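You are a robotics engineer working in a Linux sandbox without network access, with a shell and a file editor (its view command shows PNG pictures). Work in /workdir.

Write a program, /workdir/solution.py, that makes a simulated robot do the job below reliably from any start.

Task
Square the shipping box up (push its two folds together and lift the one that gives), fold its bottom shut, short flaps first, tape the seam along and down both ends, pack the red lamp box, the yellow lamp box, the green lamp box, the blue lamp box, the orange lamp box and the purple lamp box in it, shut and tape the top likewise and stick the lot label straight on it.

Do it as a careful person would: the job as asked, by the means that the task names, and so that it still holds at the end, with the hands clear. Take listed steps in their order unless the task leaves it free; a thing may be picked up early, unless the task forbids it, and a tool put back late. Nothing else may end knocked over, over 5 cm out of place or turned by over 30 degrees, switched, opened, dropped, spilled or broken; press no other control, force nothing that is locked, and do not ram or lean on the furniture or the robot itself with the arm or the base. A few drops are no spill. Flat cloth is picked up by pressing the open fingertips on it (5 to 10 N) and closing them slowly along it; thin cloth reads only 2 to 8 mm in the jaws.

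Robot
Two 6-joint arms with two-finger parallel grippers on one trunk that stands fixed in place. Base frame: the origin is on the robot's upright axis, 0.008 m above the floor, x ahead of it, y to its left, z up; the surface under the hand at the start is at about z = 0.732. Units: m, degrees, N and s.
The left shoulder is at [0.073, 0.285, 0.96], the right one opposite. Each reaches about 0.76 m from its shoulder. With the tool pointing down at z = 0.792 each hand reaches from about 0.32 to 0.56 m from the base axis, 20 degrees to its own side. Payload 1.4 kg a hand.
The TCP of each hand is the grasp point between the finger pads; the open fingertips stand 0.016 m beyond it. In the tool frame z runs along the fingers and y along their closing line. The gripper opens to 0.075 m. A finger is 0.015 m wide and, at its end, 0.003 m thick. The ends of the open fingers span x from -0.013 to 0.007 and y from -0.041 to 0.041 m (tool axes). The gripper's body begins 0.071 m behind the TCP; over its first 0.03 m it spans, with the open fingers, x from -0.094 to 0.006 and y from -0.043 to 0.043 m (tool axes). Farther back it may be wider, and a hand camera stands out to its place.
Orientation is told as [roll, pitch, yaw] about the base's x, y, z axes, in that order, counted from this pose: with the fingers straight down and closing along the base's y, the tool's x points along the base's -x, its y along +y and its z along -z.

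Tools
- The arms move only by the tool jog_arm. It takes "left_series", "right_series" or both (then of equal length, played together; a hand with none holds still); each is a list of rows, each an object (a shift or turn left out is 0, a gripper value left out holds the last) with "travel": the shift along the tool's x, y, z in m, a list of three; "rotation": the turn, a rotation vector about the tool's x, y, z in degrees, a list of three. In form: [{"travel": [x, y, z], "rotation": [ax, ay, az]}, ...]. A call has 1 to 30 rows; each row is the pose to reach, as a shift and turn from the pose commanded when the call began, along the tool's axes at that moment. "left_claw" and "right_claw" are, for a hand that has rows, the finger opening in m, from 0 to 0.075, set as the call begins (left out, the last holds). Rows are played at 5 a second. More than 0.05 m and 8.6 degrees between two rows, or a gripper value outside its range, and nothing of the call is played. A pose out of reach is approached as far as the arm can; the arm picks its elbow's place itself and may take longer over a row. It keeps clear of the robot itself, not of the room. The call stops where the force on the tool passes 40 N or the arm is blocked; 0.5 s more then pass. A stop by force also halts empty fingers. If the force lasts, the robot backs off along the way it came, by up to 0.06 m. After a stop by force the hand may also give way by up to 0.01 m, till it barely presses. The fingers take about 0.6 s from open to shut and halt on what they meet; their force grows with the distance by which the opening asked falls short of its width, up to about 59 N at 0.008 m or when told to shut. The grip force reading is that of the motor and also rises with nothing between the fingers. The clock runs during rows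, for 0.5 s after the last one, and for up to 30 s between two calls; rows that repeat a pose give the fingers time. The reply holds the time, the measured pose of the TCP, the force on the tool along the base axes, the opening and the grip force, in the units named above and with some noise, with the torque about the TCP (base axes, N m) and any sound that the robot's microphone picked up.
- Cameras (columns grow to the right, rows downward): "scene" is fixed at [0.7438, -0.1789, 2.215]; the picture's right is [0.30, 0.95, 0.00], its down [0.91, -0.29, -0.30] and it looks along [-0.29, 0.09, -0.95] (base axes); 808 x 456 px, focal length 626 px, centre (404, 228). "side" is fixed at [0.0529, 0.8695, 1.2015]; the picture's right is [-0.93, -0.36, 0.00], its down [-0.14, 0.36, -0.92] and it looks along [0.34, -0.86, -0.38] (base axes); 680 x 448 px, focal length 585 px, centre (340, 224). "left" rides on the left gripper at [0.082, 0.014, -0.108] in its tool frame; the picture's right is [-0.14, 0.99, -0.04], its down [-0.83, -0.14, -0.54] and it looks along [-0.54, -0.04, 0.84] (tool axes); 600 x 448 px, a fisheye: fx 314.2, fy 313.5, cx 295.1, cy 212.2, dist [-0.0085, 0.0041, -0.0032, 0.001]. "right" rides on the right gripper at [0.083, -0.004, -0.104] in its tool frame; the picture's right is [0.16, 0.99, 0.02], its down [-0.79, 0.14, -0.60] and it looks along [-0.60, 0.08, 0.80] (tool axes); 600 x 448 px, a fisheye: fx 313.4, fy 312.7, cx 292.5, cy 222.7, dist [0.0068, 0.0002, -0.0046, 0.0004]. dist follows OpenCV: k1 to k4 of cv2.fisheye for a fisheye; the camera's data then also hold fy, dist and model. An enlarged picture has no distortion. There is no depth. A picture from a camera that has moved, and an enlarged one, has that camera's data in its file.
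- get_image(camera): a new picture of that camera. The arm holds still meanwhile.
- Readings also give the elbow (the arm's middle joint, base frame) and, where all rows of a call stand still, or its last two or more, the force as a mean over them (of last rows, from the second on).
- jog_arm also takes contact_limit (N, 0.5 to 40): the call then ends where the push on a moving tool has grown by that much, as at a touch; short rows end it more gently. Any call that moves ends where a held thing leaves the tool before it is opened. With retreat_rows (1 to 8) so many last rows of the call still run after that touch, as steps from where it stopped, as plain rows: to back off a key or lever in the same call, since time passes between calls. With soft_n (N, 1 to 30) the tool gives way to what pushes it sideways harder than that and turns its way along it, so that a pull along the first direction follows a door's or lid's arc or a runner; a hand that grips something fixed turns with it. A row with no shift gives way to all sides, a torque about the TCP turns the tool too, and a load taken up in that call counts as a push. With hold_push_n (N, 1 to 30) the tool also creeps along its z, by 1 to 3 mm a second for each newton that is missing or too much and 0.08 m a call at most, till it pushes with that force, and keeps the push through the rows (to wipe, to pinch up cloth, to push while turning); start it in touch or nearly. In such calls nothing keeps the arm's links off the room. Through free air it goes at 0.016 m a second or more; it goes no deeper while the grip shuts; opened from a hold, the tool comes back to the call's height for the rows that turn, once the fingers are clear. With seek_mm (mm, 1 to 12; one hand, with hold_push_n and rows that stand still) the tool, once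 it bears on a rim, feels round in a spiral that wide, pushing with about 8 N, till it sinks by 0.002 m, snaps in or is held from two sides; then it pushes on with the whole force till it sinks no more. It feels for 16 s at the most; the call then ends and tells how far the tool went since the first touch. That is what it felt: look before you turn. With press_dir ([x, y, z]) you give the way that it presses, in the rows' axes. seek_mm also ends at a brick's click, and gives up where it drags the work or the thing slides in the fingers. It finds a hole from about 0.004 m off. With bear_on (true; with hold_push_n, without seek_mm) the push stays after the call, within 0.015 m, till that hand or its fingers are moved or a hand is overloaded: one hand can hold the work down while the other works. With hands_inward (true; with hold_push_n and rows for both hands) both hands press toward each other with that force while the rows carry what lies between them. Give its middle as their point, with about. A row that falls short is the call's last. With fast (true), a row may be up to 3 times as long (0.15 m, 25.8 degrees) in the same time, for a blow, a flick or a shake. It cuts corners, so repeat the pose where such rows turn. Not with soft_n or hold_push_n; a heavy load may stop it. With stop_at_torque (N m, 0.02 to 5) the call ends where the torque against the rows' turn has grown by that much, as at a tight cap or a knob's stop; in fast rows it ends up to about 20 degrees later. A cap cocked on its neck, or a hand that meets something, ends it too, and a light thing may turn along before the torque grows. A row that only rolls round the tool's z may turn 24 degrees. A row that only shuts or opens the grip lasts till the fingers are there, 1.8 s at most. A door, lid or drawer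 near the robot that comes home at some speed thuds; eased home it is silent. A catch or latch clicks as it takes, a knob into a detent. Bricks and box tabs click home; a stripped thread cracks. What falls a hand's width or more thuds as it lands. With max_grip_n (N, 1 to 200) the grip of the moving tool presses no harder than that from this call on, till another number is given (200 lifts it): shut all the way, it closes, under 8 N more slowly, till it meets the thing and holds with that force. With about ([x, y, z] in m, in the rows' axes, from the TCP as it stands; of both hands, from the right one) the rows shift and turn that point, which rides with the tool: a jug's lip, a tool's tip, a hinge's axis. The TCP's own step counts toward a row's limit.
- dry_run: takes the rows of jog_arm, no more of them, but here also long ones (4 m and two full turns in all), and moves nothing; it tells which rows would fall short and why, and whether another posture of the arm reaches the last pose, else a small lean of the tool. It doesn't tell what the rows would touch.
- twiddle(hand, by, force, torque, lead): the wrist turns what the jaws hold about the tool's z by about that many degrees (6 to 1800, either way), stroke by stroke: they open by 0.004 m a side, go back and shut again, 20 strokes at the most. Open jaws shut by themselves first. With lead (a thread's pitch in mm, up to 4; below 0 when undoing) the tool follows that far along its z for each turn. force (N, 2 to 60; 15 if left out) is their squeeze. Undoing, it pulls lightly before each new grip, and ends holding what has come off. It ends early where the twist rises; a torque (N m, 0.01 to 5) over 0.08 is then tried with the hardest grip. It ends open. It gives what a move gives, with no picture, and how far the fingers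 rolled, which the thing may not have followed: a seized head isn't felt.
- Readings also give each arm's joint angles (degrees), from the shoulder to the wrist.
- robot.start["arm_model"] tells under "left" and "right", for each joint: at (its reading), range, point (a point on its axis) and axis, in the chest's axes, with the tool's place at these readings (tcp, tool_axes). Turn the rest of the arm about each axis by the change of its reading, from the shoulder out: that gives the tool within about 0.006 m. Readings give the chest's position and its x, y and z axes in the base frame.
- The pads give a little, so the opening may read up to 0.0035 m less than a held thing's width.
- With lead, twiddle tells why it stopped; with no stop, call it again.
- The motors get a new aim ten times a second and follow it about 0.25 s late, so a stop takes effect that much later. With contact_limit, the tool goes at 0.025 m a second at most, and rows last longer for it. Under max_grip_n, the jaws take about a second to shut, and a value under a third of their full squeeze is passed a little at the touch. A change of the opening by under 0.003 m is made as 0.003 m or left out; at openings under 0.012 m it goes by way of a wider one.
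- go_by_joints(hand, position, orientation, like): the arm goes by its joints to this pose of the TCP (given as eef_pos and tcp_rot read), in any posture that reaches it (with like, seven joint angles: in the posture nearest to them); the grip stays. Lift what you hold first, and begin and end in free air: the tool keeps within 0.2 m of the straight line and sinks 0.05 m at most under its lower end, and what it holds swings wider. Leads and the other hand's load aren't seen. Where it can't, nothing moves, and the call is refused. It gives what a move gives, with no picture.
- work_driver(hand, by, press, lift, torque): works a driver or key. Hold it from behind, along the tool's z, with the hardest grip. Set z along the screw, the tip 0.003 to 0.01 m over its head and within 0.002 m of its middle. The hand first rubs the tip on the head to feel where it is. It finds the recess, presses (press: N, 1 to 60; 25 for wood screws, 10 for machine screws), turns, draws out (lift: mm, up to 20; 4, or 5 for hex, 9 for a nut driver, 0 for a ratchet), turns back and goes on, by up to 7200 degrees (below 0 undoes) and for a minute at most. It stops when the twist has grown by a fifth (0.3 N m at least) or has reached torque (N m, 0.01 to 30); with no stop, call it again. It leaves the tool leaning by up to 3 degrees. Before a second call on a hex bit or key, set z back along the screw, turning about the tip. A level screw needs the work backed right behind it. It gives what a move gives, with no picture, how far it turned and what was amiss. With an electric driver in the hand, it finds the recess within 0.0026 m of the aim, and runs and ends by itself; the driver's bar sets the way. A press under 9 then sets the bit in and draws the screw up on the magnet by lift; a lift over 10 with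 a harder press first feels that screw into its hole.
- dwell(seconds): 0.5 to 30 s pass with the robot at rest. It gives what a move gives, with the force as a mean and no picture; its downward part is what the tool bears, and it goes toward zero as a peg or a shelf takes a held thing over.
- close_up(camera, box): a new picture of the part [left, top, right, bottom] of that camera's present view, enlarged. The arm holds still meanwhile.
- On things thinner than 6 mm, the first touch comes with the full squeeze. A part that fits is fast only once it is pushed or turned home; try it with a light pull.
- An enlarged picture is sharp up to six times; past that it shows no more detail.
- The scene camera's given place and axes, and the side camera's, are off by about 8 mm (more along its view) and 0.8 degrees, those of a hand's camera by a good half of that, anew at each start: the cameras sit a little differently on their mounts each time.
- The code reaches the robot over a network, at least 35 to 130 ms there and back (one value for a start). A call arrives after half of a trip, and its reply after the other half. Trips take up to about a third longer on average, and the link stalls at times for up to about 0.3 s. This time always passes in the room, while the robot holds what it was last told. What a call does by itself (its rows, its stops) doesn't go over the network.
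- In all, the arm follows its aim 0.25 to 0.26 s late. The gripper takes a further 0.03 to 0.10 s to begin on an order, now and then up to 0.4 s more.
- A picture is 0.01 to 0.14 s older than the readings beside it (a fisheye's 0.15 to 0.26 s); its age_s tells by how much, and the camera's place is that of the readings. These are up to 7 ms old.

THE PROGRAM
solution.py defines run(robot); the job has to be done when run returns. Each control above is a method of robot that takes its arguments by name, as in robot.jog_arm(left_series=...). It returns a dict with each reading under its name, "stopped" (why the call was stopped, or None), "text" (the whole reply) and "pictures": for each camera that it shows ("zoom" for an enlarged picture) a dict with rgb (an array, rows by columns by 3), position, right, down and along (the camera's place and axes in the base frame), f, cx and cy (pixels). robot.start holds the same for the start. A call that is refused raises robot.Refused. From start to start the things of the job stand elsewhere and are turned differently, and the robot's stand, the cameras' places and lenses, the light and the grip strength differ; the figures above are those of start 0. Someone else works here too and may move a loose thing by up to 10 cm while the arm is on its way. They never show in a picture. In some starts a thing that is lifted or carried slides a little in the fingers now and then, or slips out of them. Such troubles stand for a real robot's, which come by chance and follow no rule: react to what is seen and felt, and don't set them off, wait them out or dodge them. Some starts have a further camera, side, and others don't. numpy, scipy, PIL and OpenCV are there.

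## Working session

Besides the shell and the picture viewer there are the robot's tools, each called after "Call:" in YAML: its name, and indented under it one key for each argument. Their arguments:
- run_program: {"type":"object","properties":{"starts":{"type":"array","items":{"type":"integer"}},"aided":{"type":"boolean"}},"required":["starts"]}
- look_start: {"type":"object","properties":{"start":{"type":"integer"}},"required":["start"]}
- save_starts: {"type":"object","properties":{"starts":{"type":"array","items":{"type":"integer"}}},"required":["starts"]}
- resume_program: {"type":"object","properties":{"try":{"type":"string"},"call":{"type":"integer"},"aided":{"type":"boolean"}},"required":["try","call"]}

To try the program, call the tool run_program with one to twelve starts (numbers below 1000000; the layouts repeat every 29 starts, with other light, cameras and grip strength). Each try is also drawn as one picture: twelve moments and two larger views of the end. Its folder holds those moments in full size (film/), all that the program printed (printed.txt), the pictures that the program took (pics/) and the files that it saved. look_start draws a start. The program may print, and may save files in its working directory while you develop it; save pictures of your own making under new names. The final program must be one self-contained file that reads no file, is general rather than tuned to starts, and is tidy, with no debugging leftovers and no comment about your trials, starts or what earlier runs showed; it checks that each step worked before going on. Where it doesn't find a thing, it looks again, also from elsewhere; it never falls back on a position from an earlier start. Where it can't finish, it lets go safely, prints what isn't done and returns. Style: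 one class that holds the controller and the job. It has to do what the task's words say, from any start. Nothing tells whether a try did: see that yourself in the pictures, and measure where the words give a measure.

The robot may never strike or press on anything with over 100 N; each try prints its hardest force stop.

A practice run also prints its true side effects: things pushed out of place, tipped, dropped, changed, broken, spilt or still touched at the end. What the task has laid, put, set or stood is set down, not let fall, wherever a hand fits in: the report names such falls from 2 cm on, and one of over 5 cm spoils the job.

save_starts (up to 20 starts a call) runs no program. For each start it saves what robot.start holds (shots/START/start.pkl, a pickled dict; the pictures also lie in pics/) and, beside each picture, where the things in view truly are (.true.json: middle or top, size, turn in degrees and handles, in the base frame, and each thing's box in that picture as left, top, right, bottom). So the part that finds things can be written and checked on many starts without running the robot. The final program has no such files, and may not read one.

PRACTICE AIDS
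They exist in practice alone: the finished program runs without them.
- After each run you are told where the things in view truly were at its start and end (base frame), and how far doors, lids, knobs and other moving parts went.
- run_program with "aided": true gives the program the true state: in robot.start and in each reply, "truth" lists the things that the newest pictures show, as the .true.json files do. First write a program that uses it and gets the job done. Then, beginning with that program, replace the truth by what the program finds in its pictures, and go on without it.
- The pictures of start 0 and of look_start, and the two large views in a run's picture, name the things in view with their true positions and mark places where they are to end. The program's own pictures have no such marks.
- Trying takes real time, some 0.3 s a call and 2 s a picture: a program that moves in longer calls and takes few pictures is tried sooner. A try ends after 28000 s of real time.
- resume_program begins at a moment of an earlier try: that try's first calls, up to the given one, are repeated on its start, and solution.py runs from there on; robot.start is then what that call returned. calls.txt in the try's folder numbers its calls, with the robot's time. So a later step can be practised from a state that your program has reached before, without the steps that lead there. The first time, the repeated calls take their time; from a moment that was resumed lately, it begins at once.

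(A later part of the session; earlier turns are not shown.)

```bash
cd /workdir && ls && ls src tools dev && wc -l src/*.py
```

```text
cal
dev
exp
pics
py
runs
shots
solution.py
src
start0
tools
view
dev:
d1.py

src:
00_head.py
10_kin.py
20_motion.py
30_vision.py
35_shapes.py
38_calib.py
40_survey.py
99_end.py

tools:
build.py
cam.py
dev.py
draw.py
dry.py
dry2.py
ed.py
harness.py
last.sh
mk.py
mont.py
off.py
ortho.py
show.py
truth.py
  135 src/00_head.py
  145 src/10_kin.py
  151 src/20_motion.py
  188 src/30_vision.py
   32 src/35_shapes.py
   48 src/38_calib.py
   20 src/40_survey.py
    3 src/99_end.py
  722 total
```

View /workdir/view/a.png

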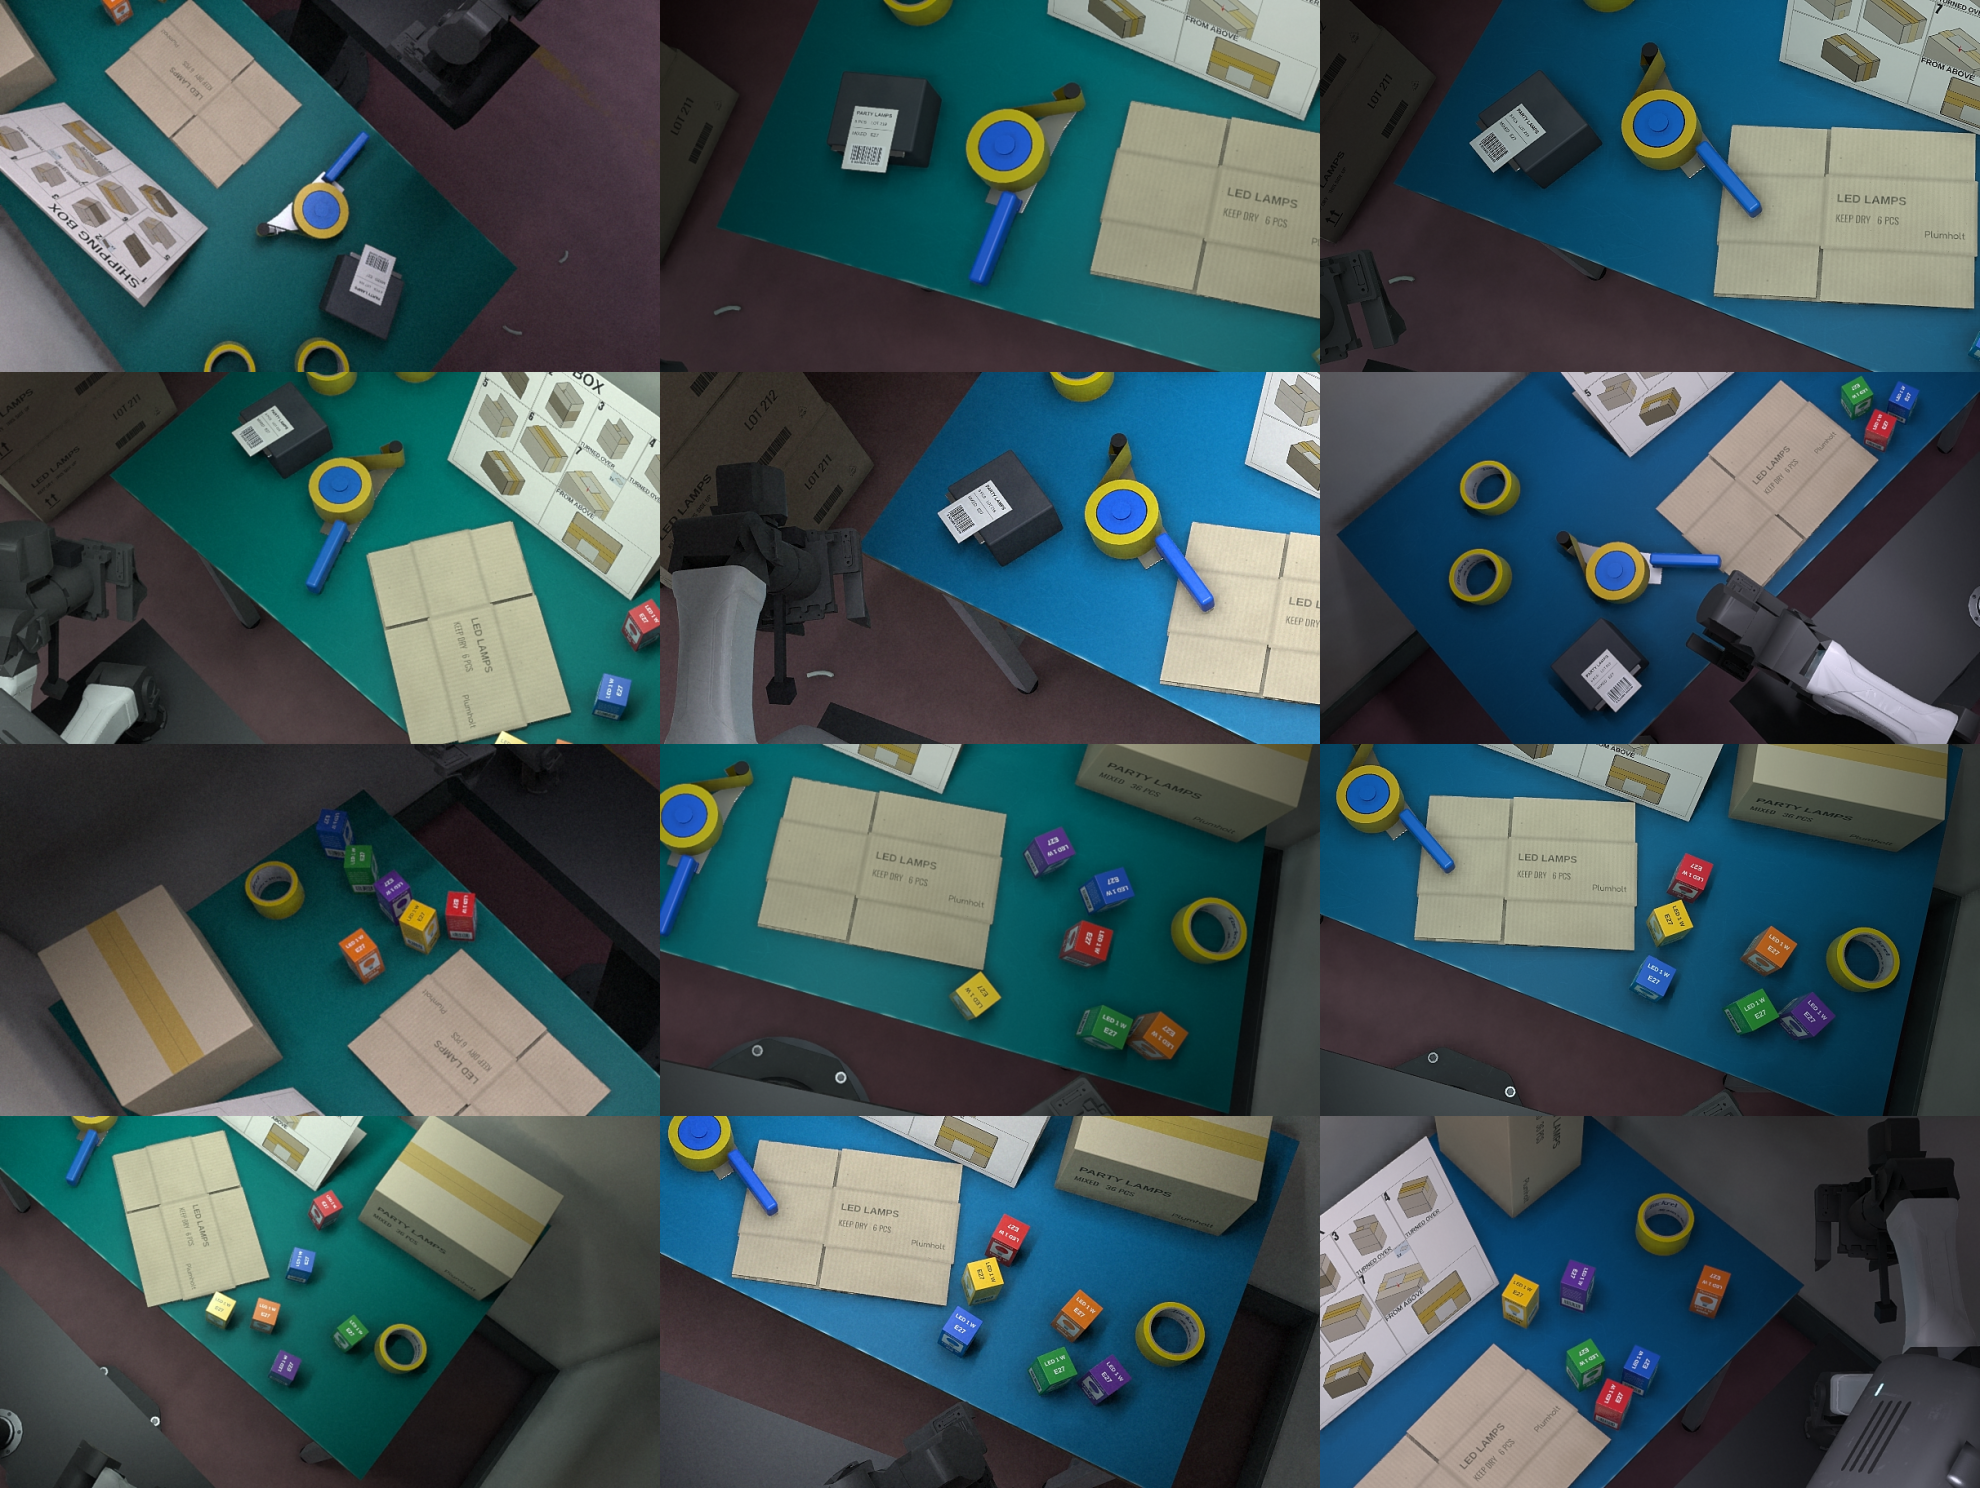

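```bash
cd /workdir && cat src/00_head.py src/10_kin.py
```

```text
"""Erects, packs, tapes and labels a shipping box with two soft arms.

Units are m, degrees and N. A hand's pose is that of the point between its fingertips.
The box's axes are u (along the seam, to the robot's right), a (across it, away from
the robot) and up.
"""
import itertools
from collections import namedtuple
from types import SimpleNamespace

import cv2
import numpy as np
from scipy.optimize import least_squares
from scipy.spatial.transform import Rotation

X, Y, Z = np.eye(3)
ZERO = np.zeros(3)
HANDS = ("left", "right")
OTHER = {"left": "right", "right": "left"}
SIDE = {"left": 1, "right": -1}

# The robot.
JOINTS = [0, 1, 3, 4, 5, 6]
STIFFNESS = np.array([80, 80, 80, 10, 10, 10])  # N m per radian
DOWN = np.diag([-1.0, 1.0, -1.0])
TIP = 0.016
OPEN = 0.075
BENT_ELBOW = 24

# The things.
LENGTH, WIDTH, HEIGHT, FLAP, BOARD = 0.22, 0.15, 0.111, 0.075, 0.004
LAMP = np.array([0.046, 0.046, 0.085])
LAMP_HUES = {"red": 358, "yellow": 47, "green": 132, "blue": 220, "orange": 25, "purple": 275}

Aim = namedtuple("Aim", "p R force moment")
Block = namedtuple("Block", "centre R half")


def vec(*values):
    return np.array(values, float)


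def unit(v):
    return v / np.linalg.norm(v, axis=-1, keepdims=True)


def mix(angle, first, second):
    """The direction that lies angle degrees from first toward second."""
    return np.cos(np.radians(angle)) * first + np.sin(np.radians(angle)) * second


def spin(rotation_vector):
    return Rotation.from_rotvec(np.array(rotation_vector, float), degrees=True).as_matrix()


def unspin(R):
    return Rotation.from_matrix(R).as_rotvec(degrees=True)


def frame(z, y):
    """Axes with this z and a y as near to the given one as can be."""
    z = unit(z)
    y = unit(y - z * (y @ z))
    return np.stack([np.cross(y, z), y, z], 1)


def wrap(angle, period=360):
    return (angle + period / 2) % period - period / 2


def heading(v):
    return np.degrees(np.arctan2(v[1], v[0]))


def angle_about(first, second, axis):
    return np.degrees(np.arctan2(np.cross(first, second) @ axis, first @ second))


def aim(p, R, force=ZERO, at=None):
    """A pose of a hand, with the force that it exerts at its tip or at another point."""
    return Aim(p, R, force, ZERO if at is None else np.cross(at - p, force))


def corners(block):
    signs = np.array(list(itertools.product((-1, 1), repeat=3)))
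    return block.centre + signs * block.half @ block.R.T


def rod(start, end, radius):
    """Balls (x, y, z, radius) that fill a rod."""
    count = int(np.ceil(np.linalg.norm(np.subtract(end, start)) / max(0.012, radius))) + 1
    return np.c_[np.linspace(start, end, count), np.full(count, radius)]


def block_gap(balls, block):
    """The least distance from a block of each set of balls."""
    over = np.abs((balls[..., :3] - block.centre) @ block.R) - block.half
    outside = np.linalg.norm(np.maximum(over, 0), axis=-1)
    return (outside + np.minimum(over.max(-1), 0) - balls[..., 3]).min(-1)


def ball_gap(balls, others):
    """The least distance from the other balls of each set of balls."""
    p, o = balls[..., :3], others[:, :3]
    squares = (p * p).sum(-1)[..., None] + (o * o).sum(-1) - 2 * p @ o.T
    return (np.sqrt(np.maximum(squares, 0)) - balls[..., 3:] - others[:, 3]).min((-1, -2))


class BoxPacker:
    """The controller and the job."""

    def __init__(self, robot):
        self.robot = robot
        self.reply = robot.start
        self.random = np.random.default_rng(0)
        self.arms = {hand: self.read_arm(hand) for hand in HANDS}
        for hand, arm in self.arms.items():
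            model = robot.start["arm_model"][hand]
            axes = np.array(model["tool_axes"]).T
            tip = np.add(model["tcp"], robot.start["chest position"]) + TIP * axes[:, 2]
            arm.zero = arm.sign * (self.joints_for(hand, tip, axes)[0] - np.array(model["at"])[JOINTS])
            self.take_measured_as_commanded(hand)
        self.lenses = dict(robot.start["pictures"])
        self.camera_errors = {camera: np.zeros(6) for camera in self.lenses}
        self.mounts = {camera: self.mount_of(camera, picture) for camera, picture in self.lenses.items()}
        self.colours = {}
        self.heard = []
        self.table = 0.74
        self.obstacles = {
            "robot": [Block(vec(0.02, 0, 0.84), np.eye(3), vec(0.135, 0.455, 0.035)),
                      Block(vec(-0.05, 0, 1.3), np.eye(3), vec(0.05, 0.05, 0.45))],
            "room": [Block(vec(0.8, 0, 0.42), np.eye(3), vec(0.6, 1, 0.42)),
                     Block(vec(1.1, 0, 0.5), np.eye(3), vec(0.5, 1, 0.5)),
                     Block(vec(0, -1.12, 1), np.eye(3), vec(2, 0.5, 1))]}

    # ------------------------------------------------------------------ the arms' geometry

    def read_arm(self, hand):
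        """Link lengths and joint ranges from the robot's own model of an arm."""
        model = self.robot.start["arm_model"][hand]
        chest = np.array(self.robot.start["chest position"])
        points, axes = np.array(model["point"])[JOINTS] + chest, unit(np.array(model["axis"])[JOINTS])
        tool = np.array(model["tool_axes"]).T
        wrist = points[5] + axes[5] * ((points[4] - points[5]) @ axes[5])
        links = np.diff([*points[1:4], wrist], axis=0)
        low, high = np.array(model["range"], float)[JOINTS].T
        low[2] = BENT_ELBOW
        return SimpleNamespace(
            base=vec(*points[0, :2], points[1, 2]), shoulder=np.linalg.norm((points[1] - points[0])[:2]),
            links=np.linalg.norm(np.cross(links, axes[1]), axis=1),
            wrist=tool.T @ (wrist - chest - model["tcp"]) - TIP * Z, low=low + 1.5, high=high - 1.5,
            sign=np.sign([axes[0, 2], 1, 1, 1, axes[4] @ np.cross(axes[1], links[2]), axes[5] @ tool[:, 2]]),
            zero=np.zeros(6), offsets=np.zeros(6), shift=ZERO, claw=OPEN, load=None)

    def chain(self, hand, q):
        """Joint points, joint axes, tip and tool axes at the joint angles q (one posture or many)."""
        arm = self.arms[hand]
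        g = np.moveaxis(arm.zero + arm.sign * q, -1, 0)[..., None]
        out, across = mix(g[0], X, Y), mix(g[0], Y, -X)
        points = [arm.base + 0 * out, arm.base + arm.shoulder * out]
        for length, pitch in zip(arm.links, np.cumsum(g[1:4], axis=0)):
            along = mix(pitch, out, -Z)
            points.append(points[-1] + length * along)
        fifth = np.cross(across, along)
        z = mix(g[4], along, np.cross(fifth, along))
        x = mix(g[5], fifth, np.cross(z, fifth))
        R = np.stack([x, np.cross(z, x), z], -1)
        axes = np.stack([Z + 0 * out, across, across, across, fifth, z], -2) * arm.sign[:, None]
        return np.stack(points + points[-1:], -2), axes, points[-1] - R @ arm.wrist, R

    def joints_for(self, hand, p, R):
        """The joint angles at which a pose is read, and the room left to the joints' ends."""
        arm = self.arms[hand]
        wrist = p + R @ arm.wrist - arm.base
        azimuth = heading(wrist)
        out, across, z = mix(azimuth, X, Y), mix(azimuth, Y, -X), R[:, 2]
        along = unit(z - across * (z @ across))
        fifth = np.cross(across, along)
        upper, fore, last = arm.links
        reach = wrist - last * along - arm.shoulder * out
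        span = np.linalg.norm(reach)
        rise = heading((reach @ out, reach[2]))
        first, second = (np.degrees(np.arccos(np.clip((a * a + span * span - b * b) / (2 * a * span), -1, 1)))
                         for a, b in ((upper, fore), (fore, upper)))
        pitches = np.diff([0, -rise - first, second - rise, heading((along @ out, -along[2]))])
        g = vec(azimuth, *pitches, angle_about(along, z, fifth), angle_about(fifth, R[:, 0], z))
        middle = (arm.low + arm.high) / 2
        q = middle + wrap(arm.sign * (g - arm.zero) - middle)
        return q, min((q - arm.low).min(), (arm.high - q).min()) + 500 * min(0, upper + fore - span)

    def posture(self, hand, pose):
        """Like joints_for, for a pose that the hand is truly to take."""
        arm = self.arms[hand]
        q, room = self.joints_for(hand, pose[0] - arm.shift, pose[1])
        beyond = room - min((q - arm.low).min(), (arm.high - q).min())
        q = q - arm.offsets
        return q, min((q - arm.low).min(), (arm.high - q).min()) + beyond

    def pose_at(self, hand, q):
        """Where the hand truly is when its joints read q."""
        arm = self.arms[hand]
        p, R = self.chain(hand, q + arm.offsets)[2:]
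        return aim(p + arm.shift, R)

    def read_pose(self, hand):
        R = Rotation.from_euler("xyz", self.reply[hand + "_tcp_rot"], degrees=True).as_matrix() @ DOWN
        return self.reply[hand + "_eef_pos"] + TIP * R[:, 2], R

    def joints(self, hand):
        return self.joints_for(hand, *self.read_pose(hand))[0]

    def pose(self, hand):
        return self.pose_at(hand, self.joints(hand))

    def opening(self, hand):
        return self.reply[hand + "_gripper_width"]

    def give(self, hand, q, goal):
        """How far the soft joints give under the aim's force and the hand's load."""
        points, axes, p, R = self.chain(hand, q + self.arms[hand].offsets)
        moments = np.cross(p - points, goal.force) + goal.moment
        load = self.arms[hand].load
        if load:
            moments += np.cross(p + R @ load.centre - points, load.weight * Z)
        return np.degrees((axes * moments).sum(1) / STIFFNESS)

    def command(self, hand, goal):
        """The joint command for an aim. Out of reach, the tool leans to keep its tip in place."""
        arm = self.arms[hand]
        q, _ = self.posture(hand, goal)
        give = self.give(hand, q, goal)
        low, high = np.maximum(arm.low, arm.low - give), np.minimum(arm.high, arm.high - give)
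        if (q < low).any() or (q > high).any():
            def miss(trial):
                pose = self.pose_at(hand, trial)
                return np.r_[1000 * (pose.p - goal.p), 0.25 * unspin(pose.R @ goal.R.T)]
            q = least_squares(miss, np.clip(q, low + 0.1, high - 0.1), bounds=(low, high), max_nfev=25).x
        return np.clip(q + self.give(hand, q, goal), arm.low, arm.high)

    def room(self, hand, goal):
        """The degrees left to the joints' ends at an aim."""
        arm = self.arms[hand]
        q, room = self.posture(hand, goal)
        q = q + self.give(hand, q, goal)
        return min(room, (q - arm.low).min(), (arm.high - q).min())

    def balls(self, hand, q, claw=None, loaded=True):
        """Balls that fill an arm, its hand and what that holds (one posture or many)."""
        arm = self.arms[hand]
        half = (arm.claw if claw is None else claw) / 2
        parts = [rod((-0.044, 0, -0.186), (-0.044, 0, -0.116), 0.031), [(0.088, 0, -0.129, 0.022)],
                 rod((-0.02, 0, -0.141), (0.07, 0, -0.131), 0.008)]
        parts += [rod((x, -0.033, -0.096), (x, 0.033, -0.096), 0.011) for x in (-0.004, -0.044, -0.084)]
        for side in (-1, 1):
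            outline = vec((0.003, half + 0.02, -0.082), (0.003, half + 0.0015, -0.002),
                          (-0.006, half + 0.0015, -0.002), (-0.048, half + 0.008, -0.053),
                          (-0.092, half + 0.012, -0.075), (0.003, half + 0.02, -0.082)) * (1, side, 1)
            parts += [rod(start, end, 0.0025)[1:] for start, end in zip(outline, outline[1:])]
        parts = np.vstack(parts + ([arm.load.balls] if arm.load and loaded else []))
        points, axes, p, R = self.chain(hand, q + arm.offsets)
        shoulder, elbow, forearm, wrist = (points[..., i, :] for i in range(1, 5))
        crook = elbow + 0.05 * np.cross(unit(forearm - elbow), axes[..., 1, :])
        motor = wrist + 0.055 * np.cross(unit(wrist - forearm), axes[..., 1, :])
        links = np.concatenate([[shoulder - 0.05 * Z], np.linspace(shoulder, elbow, 7), np.linspace(crook, forearm, 7),
                                np.linspace(wrist, motor, 3)])
        centres = np.concatenate([np.moveaxis(links, 0, -2), p[..., None, :] + parts[:, :3] @ np.swapaxes(R, -1, -2)], -2)
        radii = np.r_[[0.045] * 8, [0.04] * 7, [0.037] * 3, parts[:, 3]]
        return np.concatenate([centres + arm.shift, np.broadcast_to(radii, centres.shape[:-1])[..., None]], -1)

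    def clearance(self, hand, q, ignore=(), claw=None):
        """How far postures keep from the obstacles and from the space that the other arm needs."""
        balls = self.balls(hand, q, claw)
        gaps = [block_gap(balls, block) for name, blocks in self.obstacles.items() if name not in ignore
                for block in blocks]
        apart = np.linalg.norm(balls[..., :8, None, :3] - balls[..., None, 18::2, :3], axis=-1)
        gaps.append((apart - balls[..., :8, 3:] - balls[..., None, 18::2, 3]).min((-1, -2)))
        if "arm" not in ignore:
            gaps.append(ball_gap(balls, self.balls(OTHER[hand], self.arms[OTHER[hand]].commanded)) - 0.02)
        return np.min(gaps, 0)
```

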